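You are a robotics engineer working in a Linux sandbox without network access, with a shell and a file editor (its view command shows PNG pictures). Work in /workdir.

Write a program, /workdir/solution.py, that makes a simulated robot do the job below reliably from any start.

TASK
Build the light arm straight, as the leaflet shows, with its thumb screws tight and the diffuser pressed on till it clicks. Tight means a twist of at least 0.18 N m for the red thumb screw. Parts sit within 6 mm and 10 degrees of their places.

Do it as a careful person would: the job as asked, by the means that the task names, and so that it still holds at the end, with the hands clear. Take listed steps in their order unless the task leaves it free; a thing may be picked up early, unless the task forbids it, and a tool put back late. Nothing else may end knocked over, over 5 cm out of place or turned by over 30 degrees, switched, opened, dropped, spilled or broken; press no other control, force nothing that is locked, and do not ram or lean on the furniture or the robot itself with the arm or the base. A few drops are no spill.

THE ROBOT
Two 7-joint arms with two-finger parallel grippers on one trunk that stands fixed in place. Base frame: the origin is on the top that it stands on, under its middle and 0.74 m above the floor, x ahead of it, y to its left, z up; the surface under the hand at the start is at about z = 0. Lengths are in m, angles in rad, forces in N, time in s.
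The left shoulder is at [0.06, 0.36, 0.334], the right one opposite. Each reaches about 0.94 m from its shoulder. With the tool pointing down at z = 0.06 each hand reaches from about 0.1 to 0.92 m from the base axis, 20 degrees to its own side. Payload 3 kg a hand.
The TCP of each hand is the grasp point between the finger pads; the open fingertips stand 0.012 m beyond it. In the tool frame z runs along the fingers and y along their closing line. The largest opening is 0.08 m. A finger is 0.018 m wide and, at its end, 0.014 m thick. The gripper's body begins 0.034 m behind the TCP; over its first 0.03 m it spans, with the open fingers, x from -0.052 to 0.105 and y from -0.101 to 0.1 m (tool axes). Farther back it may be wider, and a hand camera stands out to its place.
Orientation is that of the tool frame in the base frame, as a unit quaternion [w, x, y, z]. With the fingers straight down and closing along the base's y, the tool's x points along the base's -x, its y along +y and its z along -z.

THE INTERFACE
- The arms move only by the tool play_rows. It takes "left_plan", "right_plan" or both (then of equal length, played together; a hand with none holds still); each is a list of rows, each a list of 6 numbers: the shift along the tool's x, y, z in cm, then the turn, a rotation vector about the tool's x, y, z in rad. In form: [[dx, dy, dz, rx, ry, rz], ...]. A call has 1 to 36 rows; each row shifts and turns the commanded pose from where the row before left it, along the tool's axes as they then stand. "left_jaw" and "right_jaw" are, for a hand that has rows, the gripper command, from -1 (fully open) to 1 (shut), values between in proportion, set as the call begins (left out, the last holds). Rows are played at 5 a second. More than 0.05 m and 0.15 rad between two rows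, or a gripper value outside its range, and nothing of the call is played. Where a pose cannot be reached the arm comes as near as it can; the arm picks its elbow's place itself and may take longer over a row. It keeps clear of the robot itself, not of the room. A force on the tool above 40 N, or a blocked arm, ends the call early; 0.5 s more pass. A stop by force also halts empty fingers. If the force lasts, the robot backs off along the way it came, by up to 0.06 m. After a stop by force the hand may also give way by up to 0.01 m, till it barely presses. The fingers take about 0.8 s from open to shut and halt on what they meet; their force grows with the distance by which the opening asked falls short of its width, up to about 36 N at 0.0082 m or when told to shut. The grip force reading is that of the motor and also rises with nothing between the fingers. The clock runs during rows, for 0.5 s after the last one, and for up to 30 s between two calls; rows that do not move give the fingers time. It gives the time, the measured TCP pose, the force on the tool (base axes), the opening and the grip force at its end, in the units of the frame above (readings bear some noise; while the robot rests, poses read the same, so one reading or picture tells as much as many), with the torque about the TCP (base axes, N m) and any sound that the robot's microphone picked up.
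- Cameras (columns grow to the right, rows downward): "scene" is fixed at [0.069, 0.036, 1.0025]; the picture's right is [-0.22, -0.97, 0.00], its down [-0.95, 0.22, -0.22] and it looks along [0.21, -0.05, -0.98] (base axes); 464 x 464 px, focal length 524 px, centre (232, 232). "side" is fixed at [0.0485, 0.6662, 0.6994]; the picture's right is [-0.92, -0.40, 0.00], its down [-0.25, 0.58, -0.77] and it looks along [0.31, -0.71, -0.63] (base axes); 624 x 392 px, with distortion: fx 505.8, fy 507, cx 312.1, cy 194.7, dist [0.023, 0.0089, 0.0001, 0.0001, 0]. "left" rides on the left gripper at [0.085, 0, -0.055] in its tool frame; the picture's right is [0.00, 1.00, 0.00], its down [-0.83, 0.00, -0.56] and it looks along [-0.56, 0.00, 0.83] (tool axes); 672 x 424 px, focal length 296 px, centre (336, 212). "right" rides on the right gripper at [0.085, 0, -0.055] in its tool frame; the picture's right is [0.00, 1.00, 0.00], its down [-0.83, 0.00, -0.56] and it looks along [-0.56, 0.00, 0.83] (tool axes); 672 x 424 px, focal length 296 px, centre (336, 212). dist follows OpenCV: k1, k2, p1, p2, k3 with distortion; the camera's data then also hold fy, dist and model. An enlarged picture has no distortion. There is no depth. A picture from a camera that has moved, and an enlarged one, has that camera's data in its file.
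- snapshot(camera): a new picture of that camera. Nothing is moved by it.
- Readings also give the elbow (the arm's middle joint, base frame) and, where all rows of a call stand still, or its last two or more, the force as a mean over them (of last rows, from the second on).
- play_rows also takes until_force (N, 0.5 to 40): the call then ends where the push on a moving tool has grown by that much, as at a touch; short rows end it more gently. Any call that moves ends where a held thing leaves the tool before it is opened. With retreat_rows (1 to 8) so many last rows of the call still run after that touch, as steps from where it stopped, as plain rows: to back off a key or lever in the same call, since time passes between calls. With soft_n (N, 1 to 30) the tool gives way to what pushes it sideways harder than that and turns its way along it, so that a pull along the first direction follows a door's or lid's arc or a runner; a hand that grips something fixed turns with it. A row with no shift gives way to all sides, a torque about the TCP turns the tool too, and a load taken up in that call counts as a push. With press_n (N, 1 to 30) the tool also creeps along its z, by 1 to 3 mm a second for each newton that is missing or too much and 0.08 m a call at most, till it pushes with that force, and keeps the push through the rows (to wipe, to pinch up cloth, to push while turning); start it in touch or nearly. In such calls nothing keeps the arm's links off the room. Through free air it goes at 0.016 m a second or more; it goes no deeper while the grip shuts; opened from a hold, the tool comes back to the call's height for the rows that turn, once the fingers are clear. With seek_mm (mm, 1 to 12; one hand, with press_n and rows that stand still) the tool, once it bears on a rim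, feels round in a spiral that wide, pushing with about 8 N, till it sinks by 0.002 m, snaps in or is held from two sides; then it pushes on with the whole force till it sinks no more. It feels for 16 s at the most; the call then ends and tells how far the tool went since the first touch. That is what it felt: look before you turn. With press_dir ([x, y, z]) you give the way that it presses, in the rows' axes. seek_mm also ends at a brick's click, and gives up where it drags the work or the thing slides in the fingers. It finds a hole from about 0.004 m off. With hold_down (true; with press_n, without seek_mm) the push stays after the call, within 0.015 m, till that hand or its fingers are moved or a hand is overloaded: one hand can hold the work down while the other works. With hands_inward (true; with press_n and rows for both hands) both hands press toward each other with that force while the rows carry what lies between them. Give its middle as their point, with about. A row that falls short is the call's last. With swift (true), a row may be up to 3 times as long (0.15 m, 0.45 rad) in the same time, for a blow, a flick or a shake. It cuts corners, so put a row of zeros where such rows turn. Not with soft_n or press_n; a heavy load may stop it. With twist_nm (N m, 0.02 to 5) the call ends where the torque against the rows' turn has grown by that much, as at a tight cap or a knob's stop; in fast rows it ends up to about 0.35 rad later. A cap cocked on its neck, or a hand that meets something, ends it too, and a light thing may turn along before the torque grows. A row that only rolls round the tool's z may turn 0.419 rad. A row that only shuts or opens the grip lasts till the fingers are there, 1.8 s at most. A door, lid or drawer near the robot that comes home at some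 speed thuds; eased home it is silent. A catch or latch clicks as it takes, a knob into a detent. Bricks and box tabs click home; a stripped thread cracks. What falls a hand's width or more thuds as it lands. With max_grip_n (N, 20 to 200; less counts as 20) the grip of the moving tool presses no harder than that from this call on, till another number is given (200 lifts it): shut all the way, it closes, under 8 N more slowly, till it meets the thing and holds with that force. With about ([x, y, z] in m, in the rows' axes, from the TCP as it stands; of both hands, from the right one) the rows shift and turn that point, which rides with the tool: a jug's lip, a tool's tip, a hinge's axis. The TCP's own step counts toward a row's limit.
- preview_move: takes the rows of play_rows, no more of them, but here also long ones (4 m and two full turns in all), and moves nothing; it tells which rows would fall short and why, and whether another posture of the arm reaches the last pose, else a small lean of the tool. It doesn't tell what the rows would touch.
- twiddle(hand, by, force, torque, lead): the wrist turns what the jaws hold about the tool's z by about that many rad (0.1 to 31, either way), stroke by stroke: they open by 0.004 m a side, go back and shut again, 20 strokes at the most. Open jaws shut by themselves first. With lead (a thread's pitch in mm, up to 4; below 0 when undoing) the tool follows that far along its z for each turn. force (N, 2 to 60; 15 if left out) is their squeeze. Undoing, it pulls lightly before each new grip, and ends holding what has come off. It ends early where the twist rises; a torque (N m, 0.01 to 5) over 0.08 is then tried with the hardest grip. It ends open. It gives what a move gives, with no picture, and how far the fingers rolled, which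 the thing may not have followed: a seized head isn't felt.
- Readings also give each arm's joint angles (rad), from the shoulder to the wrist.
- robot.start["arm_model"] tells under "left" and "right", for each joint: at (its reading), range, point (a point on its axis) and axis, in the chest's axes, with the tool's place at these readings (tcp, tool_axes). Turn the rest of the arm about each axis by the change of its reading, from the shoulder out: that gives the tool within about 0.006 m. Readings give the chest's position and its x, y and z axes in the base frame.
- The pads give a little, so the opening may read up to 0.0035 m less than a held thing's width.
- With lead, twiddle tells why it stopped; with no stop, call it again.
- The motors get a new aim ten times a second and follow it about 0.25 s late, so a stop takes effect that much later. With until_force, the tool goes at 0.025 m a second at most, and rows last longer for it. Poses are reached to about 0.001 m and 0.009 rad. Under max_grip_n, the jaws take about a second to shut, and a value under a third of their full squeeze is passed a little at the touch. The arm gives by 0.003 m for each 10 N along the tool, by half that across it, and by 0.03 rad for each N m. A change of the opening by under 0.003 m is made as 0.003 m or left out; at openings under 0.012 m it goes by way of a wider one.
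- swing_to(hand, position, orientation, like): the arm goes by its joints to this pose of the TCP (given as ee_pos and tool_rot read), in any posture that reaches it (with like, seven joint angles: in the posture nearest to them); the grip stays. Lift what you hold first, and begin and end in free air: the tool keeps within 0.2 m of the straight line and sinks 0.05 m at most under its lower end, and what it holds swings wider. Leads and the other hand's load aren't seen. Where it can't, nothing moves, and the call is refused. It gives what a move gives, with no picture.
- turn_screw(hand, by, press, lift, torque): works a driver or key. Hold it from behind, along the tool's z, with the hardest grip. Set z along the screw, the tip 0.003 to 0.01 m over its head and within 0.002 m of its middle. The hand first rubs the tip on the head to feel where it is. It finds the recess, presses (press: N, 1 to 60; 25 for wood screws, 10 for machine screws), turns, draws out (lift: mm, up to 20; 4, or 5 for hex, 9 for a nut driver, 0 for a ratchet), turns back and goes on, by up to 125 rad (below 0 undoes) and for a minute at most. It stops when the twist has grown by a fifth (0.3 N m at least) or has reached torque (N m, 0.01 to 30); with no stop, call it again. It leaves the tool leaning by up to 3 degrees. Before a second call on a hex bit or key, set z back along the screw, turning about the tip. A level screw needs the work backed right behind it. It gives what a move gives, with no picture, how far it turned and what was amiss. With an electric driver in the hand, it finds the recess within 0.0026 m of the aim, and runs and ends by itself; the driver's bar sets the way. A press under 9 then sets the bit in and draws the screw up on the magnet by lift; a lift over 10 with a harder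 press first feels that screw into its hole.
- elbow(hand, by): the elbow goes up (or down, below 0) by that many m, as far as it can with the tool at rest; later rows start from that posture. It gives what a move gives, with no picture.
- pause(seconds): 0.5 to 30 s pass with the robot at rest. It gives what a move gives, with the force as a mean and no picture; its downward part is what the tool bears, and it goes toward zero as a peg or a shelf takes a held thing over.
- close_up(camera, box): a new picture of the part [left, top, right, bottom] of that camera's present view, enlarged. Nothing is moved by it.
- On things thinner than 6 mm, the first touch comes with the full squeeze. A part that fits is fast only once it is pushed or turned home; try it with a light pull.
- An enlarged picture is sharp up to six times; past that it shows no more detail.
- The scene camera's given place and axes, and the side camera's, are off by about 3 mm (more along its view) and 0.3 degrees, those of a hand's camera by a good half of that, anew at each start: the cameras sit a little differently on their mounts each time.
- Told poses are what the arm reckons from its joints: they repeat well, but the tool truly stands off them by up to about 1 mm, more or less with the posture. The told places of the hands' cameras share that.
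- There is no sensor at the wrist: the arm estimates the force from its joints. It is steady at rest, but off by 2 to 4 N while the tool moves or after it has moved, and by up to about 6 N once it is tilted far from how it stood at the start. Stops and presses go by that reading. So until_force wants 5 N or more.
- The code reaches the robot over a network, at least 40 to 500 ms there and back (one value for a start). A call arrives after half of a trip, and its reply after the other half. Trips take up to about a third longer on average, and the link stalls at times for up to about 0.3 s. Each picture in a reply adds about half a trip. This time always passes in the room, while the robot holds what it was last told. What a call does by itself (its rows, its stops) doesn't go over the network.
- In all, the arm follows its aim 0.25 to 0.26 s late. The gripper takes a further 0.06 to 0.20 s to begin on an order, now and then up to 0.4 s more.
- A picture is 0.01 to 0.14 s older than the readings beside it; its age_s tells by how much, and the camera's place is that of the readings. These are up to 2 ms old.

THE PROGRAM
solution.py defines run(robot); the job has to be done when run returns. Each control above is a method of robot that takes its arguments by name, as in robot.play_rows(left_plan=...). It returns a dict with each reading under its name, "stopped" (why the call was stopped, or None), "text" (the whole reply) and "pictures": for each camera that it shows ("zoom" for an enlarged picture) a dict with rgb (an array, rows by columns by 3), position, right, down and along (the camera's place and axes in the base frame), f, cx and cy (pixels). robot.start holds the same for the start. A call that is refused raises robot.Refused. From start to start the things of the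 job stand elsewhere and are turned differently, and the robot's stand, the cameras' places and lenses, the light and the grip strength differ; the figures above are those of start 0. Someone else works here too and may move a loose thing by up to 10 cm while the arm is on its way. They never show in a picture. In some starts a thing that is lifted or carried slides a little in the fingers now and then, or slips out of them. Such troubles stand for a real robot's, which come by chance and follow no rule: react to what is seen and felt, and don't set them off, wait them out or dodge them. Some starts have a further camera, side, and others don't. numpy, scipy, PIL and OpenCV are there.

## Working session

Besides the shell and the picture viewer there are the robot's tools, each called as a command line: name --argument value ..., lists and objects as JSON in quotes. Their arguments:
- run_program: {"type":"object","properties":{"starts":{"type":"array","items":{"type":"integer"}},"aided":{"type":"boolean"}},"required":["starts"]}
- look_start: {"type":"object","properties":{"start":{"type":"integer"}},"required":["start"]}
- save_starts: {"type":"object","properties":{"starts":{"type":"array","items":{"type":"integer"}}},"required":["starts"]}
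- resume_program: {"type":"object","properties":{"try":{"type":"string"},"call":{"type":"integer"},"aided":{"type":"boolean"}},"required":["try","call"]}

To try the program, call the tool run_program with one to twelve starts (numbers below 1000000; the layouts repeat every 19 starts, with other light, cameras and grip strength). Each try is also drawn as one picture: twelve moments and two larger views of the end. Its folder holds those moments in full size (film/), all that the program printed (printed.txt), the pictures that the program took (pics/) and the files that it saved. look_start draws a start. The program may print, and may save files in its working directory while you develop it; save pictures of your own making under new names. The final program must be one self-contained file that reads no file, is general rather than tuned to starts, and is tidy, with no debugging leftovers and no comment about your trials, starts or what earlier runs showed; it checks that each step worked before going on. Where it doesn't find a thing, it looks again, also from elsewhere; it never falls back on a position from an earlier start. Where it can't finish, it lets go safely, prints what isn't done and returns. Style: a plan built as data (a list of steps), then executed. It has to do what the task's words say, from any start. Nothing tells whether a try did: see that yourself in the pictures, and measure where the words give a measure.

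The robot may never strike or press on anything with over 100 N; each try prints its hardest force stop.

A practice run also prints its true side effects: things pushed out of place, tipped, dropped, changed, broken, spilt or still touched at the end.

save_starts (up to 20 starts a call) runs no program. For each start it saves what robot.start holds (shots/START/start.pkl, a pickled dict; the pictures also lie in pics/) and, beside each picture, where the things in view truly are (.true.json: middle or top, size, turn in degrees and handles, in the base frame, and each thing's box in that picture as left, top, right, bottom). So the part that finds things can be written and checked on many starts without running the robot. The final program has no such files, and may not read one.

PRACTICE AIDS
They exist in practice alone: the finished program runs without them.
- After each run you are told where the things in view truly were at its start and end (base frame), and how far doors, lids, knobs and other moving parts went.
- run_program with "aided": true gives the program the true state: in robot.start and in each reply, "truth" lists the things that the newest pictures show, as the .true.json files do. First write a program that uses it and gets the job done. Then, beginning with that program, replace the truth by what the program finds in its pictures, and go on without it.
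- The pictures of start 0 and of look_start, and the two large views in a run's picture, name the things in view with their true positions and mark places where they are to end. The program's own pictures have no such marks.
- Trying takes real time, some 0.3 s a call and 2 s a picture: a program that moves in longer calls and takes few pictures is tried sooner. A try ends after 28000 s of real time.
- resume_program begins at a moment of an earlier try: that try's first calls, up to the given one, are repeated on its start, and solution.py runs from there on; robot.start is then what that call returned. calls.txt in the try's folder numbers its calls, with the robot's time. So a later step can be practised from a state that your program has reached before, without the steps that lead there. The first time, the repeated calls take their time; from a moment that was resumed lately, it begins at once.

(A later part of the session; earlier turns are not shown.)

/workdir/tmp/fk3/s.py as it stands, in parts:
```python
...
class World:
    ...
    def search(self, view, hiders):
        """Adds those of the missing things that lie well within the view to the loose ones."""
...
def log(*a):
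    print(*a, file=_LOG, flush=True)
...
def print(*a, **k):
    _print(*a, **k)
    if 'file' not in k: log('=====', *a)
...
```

```bash
cd /workdir && grep -n "GRIP\b\|BLUE\|GOLD\|LAMP\|def \|^class " src/shapes.py | head -70; sed -n '/^def arm_kind/,/^HOLDER/p' src/shapes.py | head -80
```

```text
8:class Solid:
11:    def __init__(self, corners):
15:    def hull(self):
19:    def planes(self):
23:    def points(self):
26:    def distance(self, P):
29:    def hides(self, eye, P, margin=0.0):
38:def skin(solids, step):
51:def lathe(profile, x=0.0, y=0.0, sides=32):
57:def disc(r, z0, z1, bevel, x=0.0, y=0.0, sides=32):
61:def block(xs, ys, zs, radius=0.0):
70:def prongs(x, toward, levels):
76:def knob_quarter(way):
88:class Kind:
91:    def __init__(self, name, layers, ups=(UP,), plug=None, fork=None):
99:    def points(self):
103:    def extremes(self):
106:    def lying(self, up, yaw, place):
114:class Thing:
120:    def middle(self):
124:    def points(self):
128:    def solids(self):
131:    def distance(self, P):
135:    def hole(self, x):
140:def arm_kind(name, colour, half):
148:BLUE = arm_kind("long blue arm", "blue", 40)
149:GOLD = arm_kind("short gold arm", "gold", 26)
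150:LAMP = Kind("video lamp", {
164:GRIP = Kind("hand grip", {"dark": [block((-113, -9), (-16, 16), (0, 21.4), 4.0)] + prongs(0, -1, FORK_LEVELS) + CRADLE},
181:def finger(s):
194:def pads(opening):
206:def hand_solids(T, opening):
212:def hand_points(T, opening):
216:def hand_distance(T, opening, P):
243:def balls(frames):
248:def box_distance(P, low, high):
256:def link_solids(hand, q):
def arm_kind(name, colour, half):
    pieces = [block((9 - half, half - 9), (-7.7, 7.7), (0, 17.5), 1.0)]
    pieces += prongs(-half, 1, PLUG_LEVELS) + prongs(half, -1, FORK_LEVELS)
    return Kind(name, {colour: pieces}, (UP, (0, 1, 0), (0, -1, 0), -UP), -half * MM, half * MM)


# Arms: origin under the middle, x toward the fork with the nut. Lamp: under its middle, x away from its prongs.
# Grip: under its hinge hole, x along the finished light arm. Screw: on top of its knob, z up when it stands.
BLUE = arm_kind("long blue arm", "blue", 40)
GOLD = arm_kind("short gold arm", "gold", 26)
LAMP = Kind("video lamp", {
    "dark": [lathe([(21.8, 0), (23, 1.2), (23, 14)]), lathe([(20, 14), (20, 18.8), (18.8, 20)]),
             block((-28, -20), (-7.7, 7.7), (0, 14), 0.5), block((-31, -25.5), (-7.7, 7.7), (0, 17.5), 1.0)]
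    + prongs(-40, 1, PLUG_LEVELS),
    "white": [lathe([(17.5, 19.9), (17.5, 20.1)])]}, (UP, -UP), plug=-40 * MM)
SCREW = Kind("red thumb screw", {
    "red": [knob_quarter(k * np.pi / 4) for k in range(4)] + [lathe([(4.3, -11.3), (5, -25), (5, -28)], sides=24)],
    None: [lathe([(2.5, -28), (2.5, -43), (1.3, -45)], sides=12)]}, ((1, 0, 0), (0.95, 0, 0.31), -UP, UP))
DIFFUSER = Kind("white diffuser", {
    "pale": [lathe([(23.9, 0), (23.9, 10.8)], sides=48)],
    "white": [lathe([(23.9, 10.8), (22.5, 12.7), (18.3, 14.5), (12, 15.7), (0.1, 16.4)], sides=48)]}, (UP, -UP))
CRADLE = [piece for s in (1, -1) for piece in (
    block((-27, -8), (16.5 * s, 22.7 * s), (0, 7), 0.6), block((-8.5, -3.1), (6.7 * s, 22.7 * s), (0, 7), 0.6),
    block((-114, -96.6), (16.5 * s, 22.7 * s), (0, 7), 0.6), block((-120.5, -113.5), (6.7 * s, 22.7 * s), (0, 7), 0.6))]
GRIP = Kind("hand grip", {"dark": [block((-113, -9), (-16, 16), (0, 21.4), 4.0)] + prongs(0, -1, FORK_LEVELS) + CRADLE},
            fork=0.0)
HOLDER = Kind("screw holder", {"white": [block((81.5, 205.5), (50, 86), (0, 22))]})
```

```bash
cd /workdir && cat > tmp/lf.py <<'EOF'
import glob,re,numpy as np
out=[]
for f in sorted(glob.glob('runs/0[23][0-9]_start*/log.txt')):
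    if f.split('/')[1][:3] not in ('028','029','030'): continue
    L=[l for l in open(f) if 'play_rows' in l or 'swing_to' in l]
    for a,b in zip(L,L[1:]):
        if "_jaw': 1.0, 'max_grip_n'" in a and 'play_rows' in b and 'jaw' not in b and 'until' not in b:
            g=lambda l:(np.array(re.search(r'-> \[([^\]]*)\]',l).group(1).split(),float),np.array(eval(re.search(r'F(\[[^\]]*\])',l).group(1))))
            (p,F),(q,G)=g(a),g(b)
            if q[2]-p[2]>40: out.append((np.linalg.norm(G-F),(G-F)[2],F[2],G[2],f.split('/')[1],a.split()[0]))
out.sort(reverse=True); print(len(out))
for o in out[:25]: print('%.1f dz %.1f  %.1f -> %.1f %s %s'%o)
EOF
python3 tmp/lf.py; for s in 99 113 106 103; do echo == $s; grep -v "pause\|head pan\|identify\|MEETING" runs/030_start$s/log.txt | cut -c1-220 | grep -B9 "met something\|finds no way\|does not go into\|does not sit" | tail -62; done > /tmp/o; head -c 14000 /tmp/o
```

```text
379
14.3 dz -14.3  0.4 -> -13.9 030_start105 979.8
13.6 dz -13.6  -0.8 -> -14.4 030_start111 734.1
5.3 dz -5.3  0.6 -> -4.7 030_start111 81.5
5.2 dz -5.1  1.8 -> -3.3 029_start102 1288.0
5.1 dz -4.7  1.4 -> -3.3 029_start91 730.6
5.0 dz -4.9  2.8 -> -2.1 028_start82 55.1
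4.7 dz -4.6  1.7 -> -2.9 030_start107 378.6
4.6 dz -4.6  2.1 -> -2.5 028_start80 921.8
4.5 dz -4.4  0.9 -> -3.5 028_start80 1021.5
4.5 dz -3.3  0.2 -> -3.1 030_start99 201.9
4.5 dz -3.8  0.0 -> -3.8 028_start80 1072.2
4.3 dz -3.7  0.5 -> -3.2 030_start106 663.0
4.3 dz -3.5  0.4 -> -3.1 029_start102 1681.2
4.2 dz -3.1  1.4 -> -1.7 030_start113 816.6
4.2 dz -4.1  0.2 -> -3.9 029_start102 1127.0
4.2 dz -3.7  -0.2 -> -3.9 028_start80 98.1
4.1 dz -3.5  2.5 -> -1.0 028_start81 378.1
4.1 dz -3.8  0.4 -> -3.4 030_start104 929.8
4.1 dz -3.9  3.5 -> -0.4 030_start106 1139.2
4.0 dz -3.8  3.0 -> -0.8 030_start106 619.7
4.0 dz -3.9  1.7 -> -2.2 030_start107 55.1
4.0 dz -2.5  -1.7 -> -4.2 029_start95 939.0
3.9 dz -3.7  2.0 -> -1.7 030_start104 1018.5
3.8 dz -3.8  1.7 -> -2.1 029_start91 144.6
3.8 dz -3.6  1.6 -> -2.0 029_start96 1395.1
== 99
  1460.8 swing_to left {} -> [ 276.8 -280.1   93.2] F[0.9, -2.1, -0.9] w 0.0386 gf 0 q[ 0.85  0.78  0.48  1.63 -0.52  0.9  -0.44] (2.5s)
  1462.0 swing_to left {} -> [ 241.4 -334.6  114.8] F[2.4, -4.5, -0.6] w 0.0386 gf 0 q[ 0.72  0.94  0.77  1.5  -0.7   0.94 -0.38] (0.9s)
  1463.2 play_rows left {'left_plan': 1, 'left_jaw': -0.55} -> [ 241.2 -334.7  114.9] F[2.2, -5.1, -0.2] w 0.0616 gf 0  (0.9s)
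  view 166 left f 1381
REFIT True white diffuser share 0.95 (1) [ 240.88 -334.04    6.57] yaw -1.60 up [0.125 0.252 0.96 ] moved [-0.45 -0.52 -1.22] 0.6deg [0.1s cpu]
  1465.3 play_rows left {'left_plan': 1} -> [ 240.1 -334.9  115.1] F[2.7, -4.5, -0.4] w 0.0616 gf 0  (0.7s)
  1466.3 play_rows left {'left_plan': 4, 'until_force': 10} -> [ 240.1 -335.   103.9] F[1.6, -3.3, -1.0] w 0.0616 gf 0  (0.8s)
         >> left hand out of reach, approached as far as the arm can: row 1 (row 1: the arm would meet the robot's body; short by 0.012 m and 0.0 rad)
  1467.1 play_rows left {'left_plan': 1} -> [ 240.4 -334.4  114.5] F[2.1, -2.8, -2.4] w 0.0616 gf 0  (0.6s)
===== Trying to set the diffuser on the lamp: the left hand met something
== 113
    84.2 swing_to right {} -> [368.7 -61.1 131.7] F[2.4, 1.5, -2.2] w 0.0302 gf 0 q[ 0.57  0.05  0.2   2.64 -0.14  0.46 -0.45] (1.8s)
    86.0 swing_to right {} -> [207.3 185.1 120.1] F[1.5, 1.3, 1.0] w 0.0302 gf 0 q[ 0.97  0.4   0.33  2.16 -0.22  0.62 -0.64] (1.6s)
  view 11 right f 1022
INSPECTED [1.2s cpu]
PICKING long blue arm goal: right tool [209.1 233.9  24.5] z [-0.29 -0.19 -0.94] y [ 0.56 -0.83 -0.01] lean 20 open 29 cost 1.20 | grasp [24.9  0.  16.7] z [-0.34  0.   -0.94] w 15.4 [6.4s cpu]
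    98.2 swing_to right {} -> [209.6 233.9 115.1] F[1.2, -1.0, -2.1] w 0.0302 gf 0 q[ 0.96  0.65  0.35  1.74  0.01  1.06 -2.47] (7.7s)
    99.6 swing_to right {} -> [209.3 233.9 114.7] F[0.0, -0.6, -1.1] w 0.0302 gf 0 q[ 1.1   0.62  0.19  1.73  0.12  1.07 -2.54] (0.8s)
   101.4 swing_to right {} -> [288.  279.  190.8] F[-1.3, -0.5, -1.2] w 0.0302 gf 0 q[ 0.81  0.61  0.48  1.65 -0.19  0.96 -2.31] (1.3s)
   102.6 swing_to right {} -> [208.5 233.3 114.9] F[1.1, 0.8, -1.3] w 0.0302 gf 0 q[ 0.7   0.74  0.66  1.74 -0.24  1.08 -2.32] (0.9s)
===== Trying to slide the long blue arm into the grip: the right arm finds no way there
--
INSPECT long blue arm [187.48 219.    11.64] yaw 33.97 up [-0.094 -0.047  0.994]
   118.5 swing_to right {} -> [394.1 115.7 244.9] F[0.4, 1.7, 0.6] w 0.0302 gf 0 q[ 0.7   0.16  0.29  2.13 -0.23  0.77 -0.48] (3.4s)
   119.8 swing_to right {} -> [208.4 185.2 120.2] F[1.2, 1.6, -0.9] w 0.0302 gf 0 q[ 0.97  0.4   0.33  2.16 -0.22  0.61 -0.63] (1.3s)
  view 14 right f 1030
INSPECTED [1.1s cpu]
PICKING long blue arm goal: right tool [209.  234.1  24.3] z [-0.28 -0.19 -0.94] y [-0.56  0.83  0.01] lean 20 open 29 cost 1.62 | grasp [24.9  0.  16.7] z [-0.34  0.   -0.94] w 15.4 [5.8s cpu]
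   131.5 swing_to right {} -> [208.9 233.2 115.2] F[2.1, 1.0, -0.8] w 0.0302 gf 0 q[1.01 0.64 0.3  1.74 0.05 1.06 0.64] (6.8s)
   133.1 swing_to right {} -> [209.2 233.1 115.4] F[1.2, 2.0, -0.9] w 0.0302 gf 0 q[ 0.76  0.71  0.59  1.73 -0.18  1.07  0.78] (1.0s)
   134.6 swing_to right {} -> [209.5 233.6 114.4] F[0.3, 1.2, -1.1] w 0.0302 gf 0 q[ 0.59  0.81  0.8   1.72 -0.36  1.11  0.9 ] (1.0s)
===== Trying to slide the long blue arm into the grip: the right arm finds no way there
--
   942.8 swing_to left {} -> [213.9  -0.8 114.8] F[-0.6, 1.0, -0.1] w 0.0291 gf 0 q[ 0.98  0.02  0.19  2.73 -0.86  0.43 -1.06] (2.3s)
   944.3 play_rows left {'left_plan': 1, 'left_jaw': 0.4} -> [214.9  -0.8 114.9] F[-1.0, 0.9, 0.3] w 0.0242 gf 0  (1.0s)
  view 104 left f 1433
REFIT True red thumb screw share 0.97 (1) [243.76   0.38  24.43] yaw -129.15 up [ 0.896 -0.292  0.334] moved [ 2.29 -2.16  0.6 ] 0.8deg [0.1s cpu]
   946.9 play_rows left {'left_plan': 1} -> [216.6  -2.2 114.6] F[-1.5, 1.2, 0.1] w 0.0242 gf 0  (1.0s)
   951.2 play_rows left {'left_plan': 4, 'until_force': 10} -> [217.   -2.5  36.2] F[0.5, 0.5, 1.6] w 0.0242 gf 0  (3.9s)
         >> stopped in row 4 (left hand): the force on the tool changed by as much as was asked; the commanded pose now lies on the row's line, as far along as the tool got
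         stopped: stopped in row 4 (left hand): the force on the tool changed by as much as was asked; the commanded pose now lies on the row's line, as far along as the tool got
   953.3 play_rows left {'left_plan': 7} -> [216.9  -2.2 114.7] F[1.7, 0.6, 0.3] w 0.0242 gf 0  (2.2s)
===== Trying to stand the second thumb screw in its joint: the left hand met something
--
  view 112 left f 924
OFFERED True red thumb screw share 0.92 (1) [305.77   7.79 223.72] yaw -120.58 up [ 0.845 -0.158  0.511] moved [-0.22 -0.19 -0.17] 0.4deg [0.1s cpu]
  1008.6 play_rows left {'left_plan': 1, 'until_force': 10} -> [306.8   8.5 223. ] F[-0.9, -1.1, 2.1] w 0.0390 gf 0  (1.7s)
  1009.7 play_rows left {'left_plan': 1, 'left_jaw': 1.0, 'max_grip_n': 200} -> [306.5   9.  222.9] F[-2.3, 1.1, 2.1] w 0.0242 gf 34  (1.5s)
  1010.8 play_rows right {'right_plan': 1, 'right_jaw': 0.43499999999999994} -> [283.9  -8.9 217.4] F[-2.3, 2.2, 0.5] w 0.0226 gf 0  (1.5s)
  1013.7 play_rows right {'right_plan': 6} -> [261.9 -15.4 260.4] F[-0.6, 0.9, 1.0] w 0.0226 gf 0  (3.5s)
         >> the right forearm leant on something, up to 59 N
         >> stopped in row 6 (right hand): the arm was blocked (forearm on something outside); the commanded pose is now the measured one
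         stopped: stopped in row 6 (right hand): the arm was blocked (forearm on something outside); the commanded pose is now the measured one
===== Trying to stand the second thumb screw in its joint: the right arm finds no way to its parking place
== 106
   908.1 swing_to left {} -> [504.6 151.7 285.7] F[1.3, 0.8, -0.3] w 0.0228 gf 0 q[ 0.4  -0.08  0.02  2.28  0.07  1.    0.02] (2.0s)
   910.0 swing_to left {} -> [ 253.4 -232.2  120.3] F[1.8, -1.9, -0.5] w 0.0228 gf 0 q[ 0.95  0.54  0.32  1.93 -0.25  0.72 -0.15] (1.4s)
  view 102 left f 1172
INSPECTED [0.9s cpu]
PICKING video lamp goal: left tool [ 231.1 -271.8   18.9] z [-0.17 -0.02 -0.98] y [-0.13  0.99  0.  ] lean 10 open 23 cost 1.60 | grasp [-35.    0.   18.4] z [-0.17  0.   -0.98] w 16.0 [2.5s cpu]
   916.4 swing_to left {} -> [ 257.3 -228.3   98. ] F[1.7, -0.1, -1.2] w 0.0228 gf 0 q[ 1.    0.6   0.24  1.85 -0.06  0.82  0.75] (3.8s)
   918.1 swing_to left {} -> [ 231.4 -272.3  115.2] F[1.3, 0.8, -1.5] w 0.0228 gf 0 q[1.06 0.63 0.24 1.77 0.04 0.8  1.36] (1.3s)
   919.6 swing_to left {} -> [ 231.6 -271.8  114.8] F[1.7, 0.2, -1.3] w 0.0228 gf 0 q[ 0.81  0.69  0.52  1.77 -0.22  0.81  1.52] (1.0s)
   920.7 swing_to left {} -> [ 231.2 -271.9  115. ] F[1.3, -0.2, -1.1] w 0.0228 gf 0 q[ 0.72  0.73  0.62  1.76 -0.32  0.82  1.58] (0.7s)
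===== Trying to slide the lamp into the gold arm: the left arm finds no way there
== 103
REFIT True long blue arm share 0.90 (1) [365.79 -45.7    8.15] yaw -90.11 up [-0.001 -0.     1.   ] moved [ 0.22 -0.38  0.15] 0.1deg [0.1s cpu]
     misfit 0.59 mm 0.20 deg [0.0s cpu]
   305.4 play_rows left {'left_plan': 1, 'left_jaw': 0.2649999999999999} -> [365.3 -45.8  28.3] F[-1.2, -0.8, 0.7] w 0.0293 gf 0  (1.5s)
   307.7 play_rows left {'left_plan': 8} -> [364.2 -45.8 115. ] F[-0.6, 0.7, -1.2] w 0.0293 gf 0  (1.7s)
  view 45 left f 740
REFIT True long blue arm share 0.93 (1) [365.87 -46.35   7.28] yaw -90.11 up [-0.003  0.     1.   ] moved [ 0.08 -0.68 -0.72] 0.2deg [0.1s cpu]
  view 46 left f 296
REFIT True hand grip share 0.98 (1) [365.82  -5.25   7.97] yaw -89.98 up [ 0. -0.  1.] moved [ 0.21 -0.01 -0.05] 0.1deg [0.1s cpu]
     misfit 1.17 mm 0.27 deg [0.0s cpu]
===== Trying to slide the long blue arm into the grip: the long blue arm does not sit right in its joint
--
  1353.8 play_rows right {'right_plan': 2} -> [ 366.5 -145.2   76.1] F[1.3, 0.5, -0.3] w 0.0242 gf 34  (1.8s)
  1354.9 play_rows right {'right_plan': 2} -> [ 367.7 -145.    76.8] F[1.8, -0.1, -0.3] w 0.0242 gf 34  (1.4s)
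  1356.0 play_rows right {'right_plan': 2} -> [ 367.7 -146.    76.8] F[0.5, 1.1, -0.4] w 0.0242 gf 34  (1.6s)
  1357.1 play_rows right {'right_plan': 2} -> [ 367.2 -145.9   75.7] F[1.1, 0.7, -0.3] w 0.0242 gf 34  (1.6s)
  1358.7 play_rows right {'right_plan': 5, 'until_force': 7} -> [ 367.  -145.5   68.5] F[1.2, -0.7, 0.3] w 0.0242 gf 34  (3.1s)
         >> stopped in row 4 (right hand): the force on the tool changed by as much as was asked; the commanded pose now lies on the row's line, as far along as the tool got
         stopped: stopped in row 4 (right hand): the force on the tool changed by as much as was asked; the commanded pose now lies on the row's line, as far along as the tool got
  1359.6 play_rows right {'right_plan': 1} -> [ 367.8 -145.    87.1] F[0.8, -0.1, -1.8] w 0.0242 gf 34  (1.9s)
  1360.9 play_rows right {'right_plan': 3} -> [ 367.2 -145.1  115.1] F[1.2, 0.2, 0.4] w 0.0242 gf 34  (1.5s)
===== Trying to stand the third thumb screw in its joint: the red thumb screw does not go into the joint
```

```bash
cd /workdir && grep -v "pause\|head pan\|identify" runs/030_start113/log.txt | cut -c1-220 > /tmp/l113; n=$(grep -n "forearm leant" /tmp/l113 | head -1 | cut -d: -f1); sed -n "$((n-26)),$((n+16))p" /tmp/l113; grep -l "leant" runs/0[23]*/log.txt; grep -h "leant" runs/0[23]*/log.txt | sort | uniq -c; sed -n 216,259p src/shapes.py
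```

```text
INSPECT long blue arm [187.32 219.    12.08] yaw 34.03 up [-0.099 -0.04   0.994]
   147.3 swing_to right {} -> [545.3   6.6 321.6] F[0.7, 2.1, -0.6] w 0.0302 gf 0 q[ 0.49  0.07  0.16  2.08 -0.08  0.73 -0.69] (3.1s)
   149.0 swing_to right {} -> [221.7 198.9 120.2] F[0.7, 1.0, -0.6] w 0.0302 gf 0 q[ 0.96  0.44  0.33  2.1  -0.23  0.64 -1.18] (1.6s)
  view 17 right f 974
INSPECTED [1.2s cpu]
PICKING long blue arm goal: right tool [203.2 230.4  25.1] z [-0.53 -0.37 -0.77] y [-0.56  0.83 -0.01] lean 40 open 29 cost 1.89 | grasp [18.4  0.  17.6] z [-0.64  0.   -0.77] w 15.4 [5.9s cpu]
   160.7 swing_to right {} -> [203.3 230.4 115. ] F[2.0, -0.2, -1.3] w 0.0302 gf 0 q[1.01 0.83 0.27 1.42 0.2  1.49 0.58] (7.3s)
   161.8 play_rows right {'right_plan': 1, 'right_jaw': 0.2649999999999999} -> [203.3 230.3 115. ] F[2.0, -0.2, -1.3] w 0.0302 gf 0  (0.7s)
  view 18 right f 716
REFIT True long blue arm share 0.91 (1) [189.71 220.32   6.93] yaw 34.25 up [ 0.008 -0.004  1.   ] moved [ 1.63  0.32 -0.59] 0.6deg [0.1s cpu]
   165.2 play_rows right {'right_plan': 1} -> [204.3 230.9 115. ] F[1.4, -0.2, -1.4] w 0.0302 gf 0  (1.3s)
   169.5 play_rows right {'right_plan': 4, 'until_force': 10} -> [205.  230.6  24.9] F[1.8, 0.4, 0.3] w 0.0302 gf 0  (3.1s)
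   170.6 play_rows right {'right_plan': 1, 'right_jaw': 1.0, 'max_grip_n': 200} -> [205.  230.5  24.6] F[1.8, 0.4, 0.2] w 0.0157 gf 34  (1.6s)
   172.9 play_rows right {'right_plan': 8} -> [204.4 231.3 115.4] F[1.6, -0.1, -2.4] w 0.0157 gf 34  (3.8s)
  view 19 right f 342
HELD True long blue arm share 0.93 (1) [188.49 221.13  97.51] yaw 34.49 up [-0.009 -0.002  1.   ] moved [-0.54  0.28  0.06] 0.8deg hold [ 3.16  0.55 25.49] axis [ 0.632 -0.001 -0.775] [0.1s cpu]
ASIDE right tool [ 267.7 -298.5   17.8] z [-0.45  0.45 -0.78] y [ 0.71  0.71 -0.  ] lean 39 open 30 cost 1.99 | grasp [18.6 -0.5 17.8] z [-0.63 -0.   -0.78] w 16.2 [0.2s cpu]
   177.0 swing_to right {} -> [357.   36.4 243.2] F[0.5, 0.1, -0.8] w 0.0157 gf 34 q[0.2  0.24 0.58 2.05 0.37 1.35 0.34] (4.3s)
   180.1 swing_to right {} -> [ 268.  -298.1  115.1] F[0.6, 1.5, -1.9] w 0.0157 gf 34 q[-1.12 -0.42  1.22  2.92  0.9   1.21  0.04] (5.3s)
  view 20 right f 344
HELD True long blue arm share 0.93 (1) [ 254.92 -285.14   97.64] yaw -45.02 up [0.012 0.006 1.   ] moved [-0.69 -0.73  0.23] 0.6deg hold [ 3.22 -0.41 25.24] axis [ 0.639 -0.007 -0.769] [0.1s cpu]
   182.8 play_rows right {'right_plan': 1} -> [ 268.4 -297.   114.6] F[0.0, 1.2, -1.5] w 0.0157 gf 34  (1.5s)
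   188.3 play_rows right {'right_plan': 24, 'until_force': 8} -> [ 267.8 -297.7   21.7] F[-1.4, 0.9, -0.9] w 0.0157 gf 34  (9.5s)
   190.1 play_rows right {'right_plan': 5, 'until_force': 8} -> [ 268.2 -298.3   16.9] F[-0.9, 1.5, -1.1] w 0.0157 gf 34  (2.4s)
   191.2 play_rows right {'right_plan': 1, 'right_jaw': 0.2450000000000001} -> [ 268.2 -298.1   16.9] F[-0.9, 1.5, -0.5] w 0.0306 gf 0  (1.4s)
   194.4 play_rows right {'right_plan': 9} -> [ 267.1 -298.    90.6] F[0.2, 1.2, -2.2] w 0.0306 gf 0  (2.6s)
         >> the right forearm leant on something, up to 86 N
         >> stopped in row 9 (right hand): the arm was blocked (forearm on something outside); the commanded pose is now the measured one
         stopped: stopped in row 9 (right hand): the arm was blocked (forearm on something outside); the commanded pose is now the measured one
INSPECT long blue arm [ 254.71 -285.55   -0.5 ] yaw -44.96 up [ 0.003 -0.002  1.   ]
   196.5 play_rows right {'right_plan': 3} -> [ 266.1 -298.2   93.2] F[-0.2, 1.5, -1.5] w 0.0306 gf 0  (1.7s)
         >> the right forearm leant on something, up to 39 N
         >> stopped in row 2 (right hand): the arm was blocked (forearm on something outside); the commanded pose is now the measured one
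         stopped: stopped in row 2 (right hand): the arm was blocked (forearm on something outside); the commanded pose is now the measured one
   198.7 swing_to right {} -> [ 452.7 -364.2  141.8] F[-0.3, 1.0, -0.9] w 0.0306 gf 0 q[-1.47 -0.    1.38  2.61  0.41  0.76  0.33] (2.1s)
   200.5 swing_to right {} -> [ 384.9 -318.7  124.7] F[1.3, -0.1, -0.6] w 0.0306 gf 0 q[-0.88  0.06  0.94  2.61  0.07  1.    0.17] (1.4s)
   202.9 swing_to right {} -> [ 540.2 -380.   350.5] F[0.2, 0.8, -1.4] w 0.0306 gf 0 q[-0.08 -0.21  0.03  2.26  0.01  1.1  -0.05] (1.9s)
   205.9 swing_to left {} -> [ 413.3 -190.8  394.2] F[1.0, 0.0, 0.5] w 0.0800 gf 0 q[ 0.75  0.14  0.26  1.81 -0.05  0.91 -0.83] (2.2s)
   207.2 swing_to left {} -> [ 433.3 -192.8  270. ] F[1.9, -0.8, -0.5] w 0.0800 gf 0 q[ 0.69  0.37  0.31  1.79 -0.1   0.88 -0.81] (0.9s)
   208.7 swing_to left {} -> [ 289.7 -265.   119.9] F[-1.2, 0.5, 0.3] w 0.0800 gf 0 q[ 0.99  0.64  0.26  1.74 -0.21  0.79 -1.27] (1.1s)
  view 21 left f 1125
INSPECTED [1.1s cpu]
PICKING long blue arm goal: left tool [ 256.7 -287.    17.4] z [-0.12  0.12 -0.98] y [0.71 0.7  0.  ] lean 10 open 29 cost 0.67 | grasp [ 1.5  0.  17.1] z [-0.17  0.   -0.98] w 15.4 [0.7s cpu]
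runs/030_start111/log.txt
runs/030_start113/log.txt
      1          >> the right forearm leant on something, up to 39 N
      1          >> the right forearm leant on something, up to 57 N
      1          >> the right forearm leant on something, up to 59 N
      1          >> the right forearm leant on something, up to 86 N
def hand_distance(T, opening, P):
    """How near the hand at T comes to these points (0.03 m at most)."""
    P = apply(inv(T), P)
    P = P[(np.abs(P - [0.025, 0, -0.07]) < [0.11, 0.135, 0.115]).all(1)]
    if not len(P):
        return 0.03
    return min(0.03, *(piece.distance(P - at[:3, 3]).min() for piece, at in hand_solids(np.eye(4), opening)))


# Balls that cover the arm: link (8 is the tool), radius, first and last centre, number.
BALL_ROWS = (
    (0, 78, (-75, 0, 50), (0, 0, 60), 2), (0, 62, (0, 0, 130), (0, 0, 130), 1),
    (1, 60, (0, 0, -150), (0, -45, -70), 2), (1, 58, (0, -72, 0), (0, 0, 0), 2),
    (2, 58, (0, 0, 72), (0, 0, 72), 1), (2, 60, (0, -70, 45), (0, -190, 0), 3),
    (3, 60, (0, 0, -80), (82, 55, 0), 3), (4, 58, (0, 0, 55), (-82, 85, 0), 3),
    (5, 60, (0, 0, -225), (0, 35, -180), 2), (5, 42, (0, 70, -135), (0, 85, -50), 3),
    (5, 52, (0, 76, 0), (0, 76, 0), 1), (6, 54, (0, 0, 5), (44, 0, 0), 2),
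    (6, 50, (88, 45, 0), (88, -25, 0), 3), (7, 50, (0, 0, 80), (0, 0, 80), 1),
    (7, 30, (42, 42, 83), (58, 58, 85), 2),
    (8, 30, (0, -80, -58), (0, 80, -58), 5), (8, 30, (0, -80, -88), (0, 80, -88), 5),
    (8, 28, (-35, 0, -65), (-35, 0, -65), 1), (8, 24, (92, 0, -66), (55, 0, -85), 2),
    (8, 22, (0, -45, -22), (0, 45, -22), 4), (8, 16, (0, -42, 0), (0, 42, 0), 5))
BALL_LINK = np.array([row[0] for row in BALL_ROWS for _ in range(row[4])])
BALL_RADIUS = np.array([row[1] for row in BALL_ROWS for _ in range(row[4])]) * MM
BALL_CENTRE = np.vstack([np.linspace(*row[2:]) for row in BALL_ROWS]) * MM


def balls(frames):
    own = frames[:, BALL_LINK]
    return np.einsum("nbij,bj->nbi", own[..., :3, :3], BALL_CENTRE) + own[..., :3, 3]


def box_distance(P, low, high):
    out = np.maximum(np.asarray(low) - P, P - high)
    return np.linalg.norm(np.maximum(out, 0), axis=-1) + np.minimum(out.max(-1), 0)


BALLS = {radius: Solid(radius * 1.1 * COMPASS) for radius in BALL_RADIUS}


def link_solids(hand, q):
    """The arm without its hand as (piece, pose) pairs."""
    return [(BALLS[radius], pose(centre)) for link, radius, centre
            in zip(BALL_LINK, BALL_RADIUS, balls(link_frames(hand, q))[0]) if link < 8]
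```

```bash
cd /workdir && grep -v "pause\|head pan\|identify\|MEETING\|>> stopped" runs/030_start103/log.txt | cut -c1-200 > /tmp/l103; n=$(grep -n "does not go into" /tmp/l103 | head -1 | cut -d: -f1); sed -n "$((n-112)),$((n))p" /tmp/l103 | grep -v "'right_plan': 2}\|view \|stopped:" | cut -c1-190; echo ....; sed -n "$((n)),$((n+140))p" /tmp/l103 | grep "REFIT\|misfit\|=====\|HELD\|FETCHED\|until_force': 7" | cut -c1-190
```

```text
  1243.4 play_rows right {'right_plan': 1, 'right_jaw': 0.015000000000000124} -> [ 540.1 -380.3  349.9] F[0.7, 0.3, -0.3] w 0.0390 gf 0  (2.2s)
  1245.9 swing_to right {} -> [ 399.7 -126.5  239.9] F[1.0, 0.1, -1.1] w 0.0390 gf 0 q[ 0.76 -0.38 -0.2   2.84 -0.6   0.37  0.56] (3.1s)
  1247.0 swing_to right {} -> [ 403.5 -158.4  233.4] F[0.6, 0.7, 0.3] w 0.0390 gf 0 q[ 0.74 -0.39 -0.22  2.82 -0.63  0.51  0.66] (1.3s)
  1248.4 swing_to right {} -> [314.  -26.9 280.8] F[2.5, -0.3, -0.6] w 0.0390 gf 0 q[ 1.06 -0.48 -0.25  2.88 -0.84  0.23  0.88] (1.6s)
OFFERED True red thumb screw share 0.93 (1) [339.34  -6.78 229.06] yaw 3.01 up [0.345 0.237 0.908] moved [-0.45 -1.79 -0.67] 1.8deg [0.1s cpu]
  1252.5 play_rows right {'right_plan': 2, 'until_force': 10} -> [329.6 -15.6 246.1] F[0.4, -0.3, 0.0] w 0.0390 gf 0  (3.0s)
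OFFERED True red thumb screw share 0.92 (1) [339.18  -6.84 228.94] yaw 2.66 up [0.352 0.238 0.905] moved [ 0.02 -0.06 -0.05] 0.6deg [0.1s cpu]
  1255.9 play_rows right {'right_plan': 1, 'until_force': 10} -> [338.2  -6.9 229.1] F[1.1, 0.1, 0.1] w 0.0390 gf 0  (2.3s)
  1258.2 play_rows right {'right_plan': 1, 'right_jaw': 1.0, 'max_grip_n': 200} -> [338.2  -7.4 229.6] F[1.3, 0.5, -0.3] w 0.0242 gf 34  (1.3s)
  1259.3 play_rows left {'left_plan': 1, 'left_jaw': 0.42500000000000004} -> [351.9   5.8 209.6] F[0.1, -0.3, -4.6] w 0.0230 gf 0  (1.5s)
  1261.2 play_rows left {'left_plan': 6} -> [394.2  42.  232.6] F[0.8, -0.4, -3.9] w 0.0230 gf 0  (2.3s)
  1263.3 swing_to left {} -> [540.7 391.  350.5] F[-0.3, -1.6, -2.2] w 0.0230 gf 0 q[-0.03 -0.21 -0.03  2.26 -0.01  1.1  -0.06] (2.8s)
HELD True red thumb screw share 0.98 (1) [339.6   -6.3  228.69] yaw 3.29 up [0.353 0.242 0.904] moved [ 0.14  0.18 -0.5 ] 0.8deg hold [-0.87 -0.06  1.61] axis [-0.171 -0.01  -0.985] [0.1s cp
FETCHED right tool [ 366.1 -139.5   60.3] z [-0.09  0.15 -0.99] y [-0.83 -0.56 -0.01] lean 10 open 39 cost 0.55 | grasp [-1.  -0.6  1.4] z [ 0.15  0.09 -0.99] w 24.7 [10.1s cpu]
  1271.6 swing_to right {} -> [ 365.3 -139.9  115.2] F[1.9, 0.0, -0.2] w 0.0242 gf 34 q[ 0.77 -0.02 -0.14  2.79  0.44  0.39 -1.95] (10.5s)
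REFIT True video lamp share 0.80 (1) [ 364.59 -182.11    7.98] yaw -90.97 up [-0.     0.001  1.   ] moved [-0.4  -3.64 -0.02] 0.3deg [0.1s cpu]
     misfit 4.20 mm 0.42 deg [0.0s cpu]
HELD True red thumb screw share 0.92 (1) [ 363.33 -139.01  113.4 ] yaw 89.82 up [-0.005  0.002  1.   ] moved [-1.63 -0.16 -0.46] 0.2deg hold [-1.59  1.33  2.19] axis [-0.173 -0.013 -0.985] [
  1277.0 play_rows right {'right_plan': 2, 'until_force': 10} -> [ 367.4 -142.7   87.2] F[1.6, 0.5, 0.5] w 0.0242 gf 34  (2.9s)
HELD True red thumb screw share 0.92 (1) [ 365.18 -141.83   85.65] yaw 90.07 up [0.004 0.002 1.   ] moved [-0.01  0.08  0.25] 0.2deg hold [-1.66  1.24  1.95] axis [-0.17  -0.015 -0.985] [0.1
  1279.7 play_rows right {'right_plan': 1, 'until_force': 10} -> [ 367.2 -143.6   75.7] F[2.3, 0.5, 1.1] w 0.0242 gf 34  (1.7s)
REFIT True video lamp share 0.81 (1) [ 364.58 -181.94    8.16] yaw -91.21 up [-0.     0.001  1.   ] moved [0.03 0.17 0.16] 0.2deg [0.1s cpu]
  1286.4 play_rows right {'right_plan': 5, 'until_force': 7} -> [ 367.4 -141.8   66.8] F[-0.3, 1.4, 0.0] w 0.0242 gf 34  (3.9s)
  1287.4 play_rows right {'right_plan': 1} -> [ 366.8 -144.4   86.9] F[1.5, 1.5, -0.9] w 0.0242 gf 34  (2.5s)
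HELD True red thumb screw share 0.92 (1) [ 364.8  -143.54   84.85] yaw 90.19 up [-0.003 -0.005  1.   ] moved [ 0.1  -0.09 -0.07] 0.3deg hold [-1.45  1.26  1.99] axis [-0.167 -0.013 -0.986] [
  1289.9 play_rows right {'right_plan': 1, 'until_force': 10} -> [ 367.4 -144.1   86.6] F[1.1, 0.5, 0.5] w 0.0242 gf 34  (1.3s)
HELD True red thumb screw share 0.94 (1) [ 365.74 -142.3    85.24] yaw 90.15 up [-0.002 -0.004  1.   ] moved [0.22 0.04 0.09] 0.1deg hold [-1.36  1.05  1.89] axis [-0.166 -0.013 -0.986] [0.1
  1295.0 play_rows right {'right_plan': 1, 'until_force': 10} -> [ 367.4 -144.2   75.8] F[1.0, 0.7, -0.1] w 0.0242 gf 34  (1.9s)
REFIT True video lamp share 0.82 (1) [ 364.61 -182.34    8.17] yaw -90.93 up [-0.     0.001  1.   ] moved [-0.04 -0.4   0.17] 0.3deg [0.1s cpu]
  1305.8 play_rows right {'right_plan': 5, 'until_force': 7} -> [ 368.4 -142.9   71.5] F[1.5, 0.0, 0.4] w 0.0242 gf 34  (2.1s)
  1306.7 play_rows right {'right_plan': 1} -> [ 367.1 -143.4   87.4] F[0.9, 0.3, -1.7] w 0.0242 gf 34  (1.3s)
HELD True red thumb screw share 0.89 (1) [ 364.56 -142.65   85.15] yaw 90.06 up [-0.001  0.001  1.   ] moved [-0.4  -0.16 -0.3 ] 0.2deg hold [-1.43  1.52  2.2 ] axis [-0.168 -0.011 -0.986] [
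  1309.2 play_rows right {'right_plan': 1, 'until_force': 10} -> [ 366.8 -143.3   87.2] F[0.9, 0.3, -1.0] w 0.0242 gf 34  (1.1s)
HELD True red thumb screw share 0.89 (1) [ 365.34 -142.68   85.67] yaw 90.03 up [-0.001  0.001  1.   ] moved [ 0.08 -0.03  0.02] 0.0deg hold [-1.37  1.47  2.18] axis [-0.168 -0.011 -0.986] [
  1314.2 play_rows right {'right_plan': 1, 'until_force': 10} -> [ 366.8 -143.8   76.8] F[1.6, 0.7, 0.6] w 0.0242 gf 34  (1.6s)
REFIT True video lamp share 0.81 (1) [ 364.51 -182.38    8.18] yaw -91.40 up [0.    0.001 1.   ] moved [-0.01 -0.05  0.18] 0.5deg [0.1s cpu]
  1323.2 play_rows right {'right_plan': 5, 'until_force': 7} -> [ 367.3 -142.5   66.9] F[0.8, 1.8, 0.2] w 0.0242 gf 34  (3.7s)
  1324.1 play_rows right {'right_plan': 1} -> [ 366.6 -144.    86.9] F[1.4, 0.7, 0.0] w 0.0242 gf 34  (2.8s)
HELD True red thumb screw share 0.89 (1) [ 364.37 -143.5    85.16] yaw 90.22 up [0.003 0.003 1.   ] moved [-0.1   0.07 -0.01] 0.3deg hold [-1.39  1.54  2.19] axis [-0.164 -0.01  -0.986] [0.1
  1326.6 play_rows right {'right_plan': 1, 'until_force': 10} -> [ 367.4 -144.    88.1] F[0.8, 0.2, -0.5] w 0.0242 gf 34  (1.5s)
HELD True red thumb screw share 0.88 (1) [ 364.98 -141.72   85.89] yaw 90.07 up [-0.005  0.003  1.   ] moved [0.01 0.41 0.24] 0.1deg hold [-1.75  1.31  2.01] axis [-0.164 -0.01  -0.986] [0.1
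  1332.7 play_rows right {'right_plan': 1, 'until_force': 10} -> [ 366.7 -144.    75.9] F[0.1, 0.0, 0.1] w 0.0242 gf 34  (1.9s)
REFIT True video lamp share 0.81 (1) [ 364.39 -183.11    8.21] yaw -90.88 up [-0.     0.002  1.   ] moved [-0.25 -0.72  0.21] 0.5deg [0.1s cpu]
  1343.7 play_rows right {'right_plan': 5, 'until_force': 7} -> [ 367.8 -144.    68.5] F[0.9, -0.1, 0.5] w 0.0242 gf 34  (3.1s)
  1344.7 play_rows right {'right_plan': 1} -> [ 366.3 -143.7   86.7] F[1.7, 0.4, -0.1] w 0.0242 gf 34  (1.9s)
HELD True red thumb screw share 0.90 (1) [ 364.59 -143.24   85.43] yaw 90.05 up [0.003 0.004 1.   ] moved [ 0.07 -0.26 -0.07] 0.1deg hold [-1.48  1.35  2.04] axis [-0.163 -0.012 -0.987] [0.1
  1347.2 play_rows right {'right_plan': 1, 'until_force': 10} -> [ 366.5 -143.    87.3] F[1.6, -0.4, -0.3] w 0.0242 gf 34  (1.3s)
HELD True red thumb screw share 0.92 (1) [ 364.55 -142.79   85.94] yaw 90.48 up [0.003 0.006 1.   ] moved [ 0.13 -0.05 -0.09] 0.4deg hold [-1.34  1.25  2.1 ] axis [-0.163 -0.013 -0.987] [0.1
  1351.0 play_rows right {'right_plan': 1, 'until_force': 10} -> [ 366.8 -143.3   76.8] F[1.6, 0.6, 1.1] w 0.0242 gf 34  (1.7s)
REFIT True video lamp share 0.82 (1) [ 364.63 -183.79    8.1 ] yaw -91.51 up [0.    0.001 1.   ] moved [ 0.36 -0.69  0.1 ] 0.6deg [0.1s cpu]
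  1358.7 play_rows right {'right_plan': 5, 'until_force': 7} -> [ 367.  -145.5   68.5] F[1.2, -0.7, 0.3] w 0.0242 gf 34  (3.1s)
  1359.6 play_rows right {'right_plan': 1} -> [ 367.8 -145.    87.1] F[0.8, -0.1, -1.8] w 0.0242 gf 34  (1.9s)
  1360.9 play_rows right {'right_plan': 3} -> [ 367.2 -145.1  115.1] F[1.2, 0.2, 0.4] w 0.0242 gf 34  (1.5s)
===== Trying to stand the third thumb screw in its joint: the red thumb screw does not go into the joint
....
===== Trying to stand the third thumb screw in its joint: the red thumb screw does not go into the joint
HELD True red thumb screw share 0.96 (1) [266.62  18.71 111.84] yaw 63.13 up [-0.692 -0.419  0.588] moved [ 0.05  0.83 -0.92] 0.7deg hold [-2.56  0.84  2.23] axis [-0.165 -0.014 -0.986] [0.1
REFIT True video lamp share 0.83 (1) [ 364.97 -181.69    7.96] yaw -90.67 up [-0.002  0.     1.   ] moved [-1.07  0.82 -0.01] 0.5deg [0.3s cpu]
REFIT True short gold arm share 0.85 (1) [ 365.34 -111.75    8.49] yaw -89.70 up [-0.     0.005  1.   ] moved [0.13 0.16 0.49] 0.5deg [0.1s cpu]
REFIT True video lamp share 0.84 (1) [ 365.51 -181.      8.62] yaw -90.47 up [-0.  0.  1.] moved [0.74 0.53 0.62] 0.4deg [0.3s cpu]
REFIT True short gold arm share 0.86 (1) [ 365.21 -111.6     8.3 ] yaw -89.63 up [-0.     0.002  1.   ] moved [-0.17  0.15  0.3 ] 0.1deg [0.1s cpu]
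REFIT True video lamp share 0.88 (1) [ 364.72 -177.49    8.8 ] yaw -90.48 up [-0.001  0.     1.   ] moved [ 0.11 -0.1   0.81] 0.0deg [0.4s cpu]
     misfit 0.32 mm 0.09 deg [0.0s cpu]
REFIT True video lamp share 0.88 (1) [ 364.64 -177.88    8.36] yaw -90.47 up [-0.001  0.     1.   ] moved [-0.08 -0.4   0.37] 0.1deg [0.3s cpu]
REFIT True short gold arm share 0.90 (1) [ 365.26 -111.79    8.3 ] yaw -89.44 up [-0.     0.006  1.   ] moved [-0.09 -0.19  0.3 ] 0.4deg [0.1s cpu]
     misfit 0.46 mm 0.14 deg [0.0s cpu]
===== Done: slide the lamp into the gold arm
REFIT True red thumb screw share 0.95 (1) [264.82  17.57  21.34] yaw 11.55 up [ 0.979 -0.203  0.027] moved [-1.95  1.09 -0.09] 3.0deg [0.1s cpu]
HELD True red thumb screw share 0.95 (1) [264.98  17.34 108.7 ] yaw 15.34 up [ 0.971 -0.236  0.022] moved [ 0.53 -0.48 -0.24] 2.6deg hold [24.9  -0.26 10.8 ] axis [ 0.983 -0.027  0.182] [0.1
HELD True red thumb screw share 0.90 (1) [342.03  -7.88 228.76] yaw 81.32 up [ 0.526 -0.128  0.841] moved [1.49 0.19 0.06] 0.3deg hold [24.64 -1.5   9.94] axis [ 0.984 -0.026  0.178] [0.1s c
HELD True red thumb screw share 0.94 (1) [340.07  -9.69 227.09] yaw 81.27 up [ 0.554 -0.138  0.821] moved [ 0.1   0.42 -0.64] 0.6deg hold [-0.18  0.31  1.61] axis [-0.004  0.01  -1.   ] [0.1
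FETCHED right tool [ 365.2 -138.2   60.5] z [-0.01  0.01 -1.  ] y [-0.97  0.23  0.01] lean 1 open 39 cost 0.51 | grasp [-0.3 -0.3  1.6] z [ 0.01  0.01 -1.  ] w 24.7 [7.8s cpu]
REFIT True video lamp share 0.79 (1) [ 363.88 -180.46    8.15] yaw -90.76 up [ 0.    -0.001  1.   ] moved [-0.69 -2.58  0.15] 0.3deg [0.1s cpu]
     misfit 2.84 mm 0.15 deg [0.0s cpu]
HELD True red thumb screw share 0.72 (1) [ 364.89 -137.28  112.49] yaw 89.97 up [-0.002 -0.001  1.   ] moved [-0.27  0.65 -0.9 ] 0.3deg hold [-0.77  0.69  2.51] axis [-0.005  0.009 -1.   ] [
HELD True red thumb screw share 0.91 (1) [ 364.92 -140.47   86.08] yaw 90.15 up [ 0.001 -0.004  1.   ] moved [0.39 0.26 0.29] 0.3deg hold [-1.05  0.42  2.22] axis [-0.002  0.011 -1.   ] [0.1
REFIT True video lamp share 0.79 (1) [ 363.84 -180.66    8.17] yaw -90.75 up [ 0.001 -0.001  1.   ] moved [-0.04 -0.19  0.16] 0.1deg [0.1s cpu]
  1509.5 play_rows right {'right_plan': 5, 'until_force': 7} -> [ 364.4 -141.2   60.1] F[3.2, -0.1, -0.3] w 0.0242 gf 34  (5.1s)
===== Done: stand the third thumb screw in its joint
REFIT True video lamp share 0.80 (1) [ 363.49 -178.12    8.44] yaw -89.62 up [-0.001 -0.001  1.   ] moved [-0.59  2.53  0.46] 1.1deg [0.1s cpu]
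REFIT True red thumb screw share 0.95 (1) [ 363.7  -137.57   57.87] yaw 90.23 up [-0.008 -0.004  1.   ] moved [-0.42  2.26 -0.02] 0.6deg [0.2s cpu]
REFIT True video lamp share 0.83 (1) [ 365.41 -178.12    8.09] yaw -90.16 up [0.001 0.004 1.   ] moved [1.99 0.01 0.08] 0.6deg [0.1s cpu]
REFIT True red thumb screw share 0.96 (1) [ 365.15 -138.25   53.4 ] yaw 14.07 up [ 0.001 -0.003  1.   ] moved [ 1.94 -0.16 -0.6 ] 14.1deg [0.2s cpu]
===== Done: tighten the third thumb screw
```

```bash
cd /workdir && n=$(grep -n "forearm leant" /tmp/l113 | tail -1 | cut -d: -f1); sed -n "$((n-18)),$((n+12))p" /tmp/l113 | cut -c1-200; grep -B6 -A3 "leant" /tmp/l111 | cut -c1-200; ls runs/030_start113 | grep -v "pkl" ; grep -n "" runs/030_start113/calls.txt | sed -n 95,104p; ls runs/030_start113/film
```

```text
HELD True red thumb screw share 0.97 (1) [240.37   3.75 115.11] yaw -142.06 up [ 0.93  -0.179  0.321] moved [-0.15  0.07 -1.08] 0.9deg hold [25.51  0.18  9.11] axis [1.    0.012 0.006] [0.1s cpu]
MEETING right 6 spread 100 [ 0.42  0.35 -0.84] [0.1s cpu]
   991.8 swing_to right {} -> [284.2  -8.7 217.2] F[-2.3, 1.8, 0.0] w 0.0086 gf 34 q[ 1.06 -0.26 -0.22  2.8  -1.42  0.13 -1.64] (2.7s)
  view 110 right f 668
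HELD True red thumb screw share 0.97 (1) [304.24   8.75 223.94] yaw -120.77 up [ 0.828 -0.159  0.537] moved [-0.3   0.62  0.34] 0.2deg hold [25.85 -0.4   8.96] axis [1.    0.016 0.008] [0.1s cpu]
   994.6 play_rows left {'left_plan': 1, 'left_jaw': 0.015000000000000124} -> [540.1 390.4 349.9] F[0.0, 0.1, 0.1] w 0.0390 gf 0  (1.4s)
   997.9 swing_to left {} -> [502.2 176.  310. ] F[-1.0, -1.0, 2.4] w 0.0390 gf 0 q[ 0.32 -0.07 -0.11  2.23  0.56  1.24 -1.76] (3.5s)
   999.0 swing_to left {} -> [448.9 154.8 316.6] F[-1.8, -0.6, -1.1] w 0.0390 gf 0 q[ 0.25 -0.18  0.02  2.34  0.59  1.28 -1.59] (1.3s)
  1001.2 swing_to left {} -> [348.   45.  246.5] F[0.0, -2.1, 1.4] w 0.0390 gf 0 q[ 0.35  0.1   0.07  2.36  0.97  1.52 -2.53] (2.3s)
  view 111 left f 1232
OFFERED True red thumb screw share 0.92 (1) [305.93   7.86 223.99] yaw -121.03 up [ 0.843 -0.155  0.516] moved [ 1.44 -1.05  0.54] 1.6deg [0.1s cpu]
  1005.4 play_rows left {'left_plan': 2, 'until_force': 10} -> [321.5  20.2 230.6] F[-1.4, -0.5, 1.0] w 0.0390 gf 0  (2.3s)
  view 112 left f 924
OFFERED True red thumb screw share 0.92 (1) [305.77   7.79 223.72] yaw -120.58 up [ 0.845 -0.158  0.511] moved [-0.22 -0.19 -0.17] 0.4deg [0.1s cpu]
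  1008.6 play_rows left {'left_plan': 1, 'until_force': 10} -> [306.8   8.5 223. ] F[-0.9, -1.1, 2.1] w 0.0390 gf 0  (1.7s)
  1009.7 play_rows left {'left_plan': 1, 'left_jaw': 1.0, 'max_grip_n': 200} -> [306.5   9.  222.9] F[-2.3, 1.1, 2.1] w 0.0242 gf 34  (1.5s)
  1010.8 play_rows right {'right_plan': 1, 'right_jaw': 0.43499999999999994} -> [283.9  -8.9 217.4] F[-2.3, 2.2, 0.5] w 0.0226 gf 0  (1.5s)
  1013.7 play_rows right {'right_plan': 6} -> [261.9 -15.4 260.4] F[-0.6, 0.9, 1.0] w 0.0226 gf 0  (3.5s)
         >> the right forearm leant on something, up to 59 N
         >> stopped in row 6 (right hand): the arm was blocked (forearm on something outside); the commanded pose is now the measured one
         stopped: stopped in row 6 (right hand): the arm was blocked (forearm on something outside); the commanded pose is now the measured one
===== Trying to stand the second thumb screw in its joint: the right arm finds no way to its parking place
SURVEY
   REFUSED swing_to {'hand': 'left', 'position': array([0.42, 0.36, 0.13]), 'orientation': [-0.0, 0.0, 1.0, -0.0], 'like': array([-0.076, -0.118,  0.082,  2.854,  0.024,  0.405, -0.017])} it found no 
  1019.6 swing_to left {} -> [380.1 208.7 135.3] F[-2.1, -1.0, 0.9] w 0.0242 gf 34 q[ 0.27  0.    0.    2.64  0.56  0.93 -1.3 ] (4.3s)
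  1022.4 swing_to left {} -> [419.6 360.1 129.6] F[0.8, -1.0, 0.7] w 0.0242 gf 34 q[-0.04 -0.12  0.04  2.86  0.02  0.4  -0.02] (4.3s)
  1024.2 swing_to right {} -> [359.3  30.5 299.9] F[-0.8, 1.6, 0.9] w 0.0226 gf 0 q[ 1.08 -0.28 -0.18  2.61 -0.85  0.38 -1.38] (2.5s)
  1027.0 swing_to right {} -> [ 539.6 -380.9  350. ] F[1.1, 1.7, 1.3] w 0.0226 gf 0 q[ 0.46 -0.24 -0.47  2.26 -0.12  1.1   0.06] (4.0s)
  view 113 scene f 946
  view 114 scene f 916
SURVEYED thumb [417. 360. 106.]; lamp [168. 125.  18.]; thumb [ 344. -249.   12.]; diffuser [ 159. -157.   15.] [1.0s cpu]
  view 59 left f 924
OFFERED True red thumb screw share 0.94 (1) [305.04   8.53 221.98] yaw -80.65 up [ 0.786 -0.498  0.366] moved [-0.19 -0.02  0.25] 0.2deg [0.1s cpu]
   395.8 play_rows left {'left_plan': 1, 'until_force': 10} -> [305.9   8.9 221.9] F[0.3, 0.8, 0.5] w 0.0390 gf 0  (2.0s)
   396.9 play_rows left {'left_plan': 1, 'left_jaw': 1.0, 'max_grip_n': 200} -> [306.2   8.9 221.9] F[0.7, 0.0, 0.6] w 0.0242 gf 30  (1.4s)
   397.9 play_rows right {'right_plan': 1, 'right_jaw': 0.43499999999999994} -> [283.5  -9.9 218.4] F[0.8, -0.8, -1.5] w 0.0226 gf 0  (1.0s)
   400.6 play_rows right {'right_plan': 6} -> [262.4 -15.7 261. ] F[0.2, -3.3, -2.5] w 0.0226 gf 0  (3.1s)
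         >> the right forearm leant on something, up to 57 N
         >> stopped in row 6 (right hand): the arm was blocked (forearm on something outside); the commanded pose is now the measured one
         stopped: stopped in row 6 (right hand): the arm was blocked (forearm on something outside); the commanded pose is now the measured one
   403.0 swing_to right {} -> [209.2 -37.8 200.4] F[0.0, 1.3, -0.6] w 0.0226 gf 0 q[ 1.3  -0.39 -0.11  2.89 -0.63  0.6  -1.54] (2.8s)
calls.txt
film
film.png
log.txt
pics
printed.txt
solution.py
95:95 163.3 s close_up
96:96 165.2 s play_rows
97:97 169.5 s play_rows
98:98 170.6 s play_rows
99:99 172.9 s play_rows
100:100 174.1 s pause
101:101 174.3 s close_up
102:102 177.0 s swing_to
103:103 180.1 s swing_to
104:104 180.3 s preview_move
00_0s.png
01_43s.png
02_87s.png
03_161s.png
04_253s.png
05_393s.png
06_545s.png
07_821s.png
08_1014s.png
09_1302s.png
10_1523s.png
11_1900s.png
```

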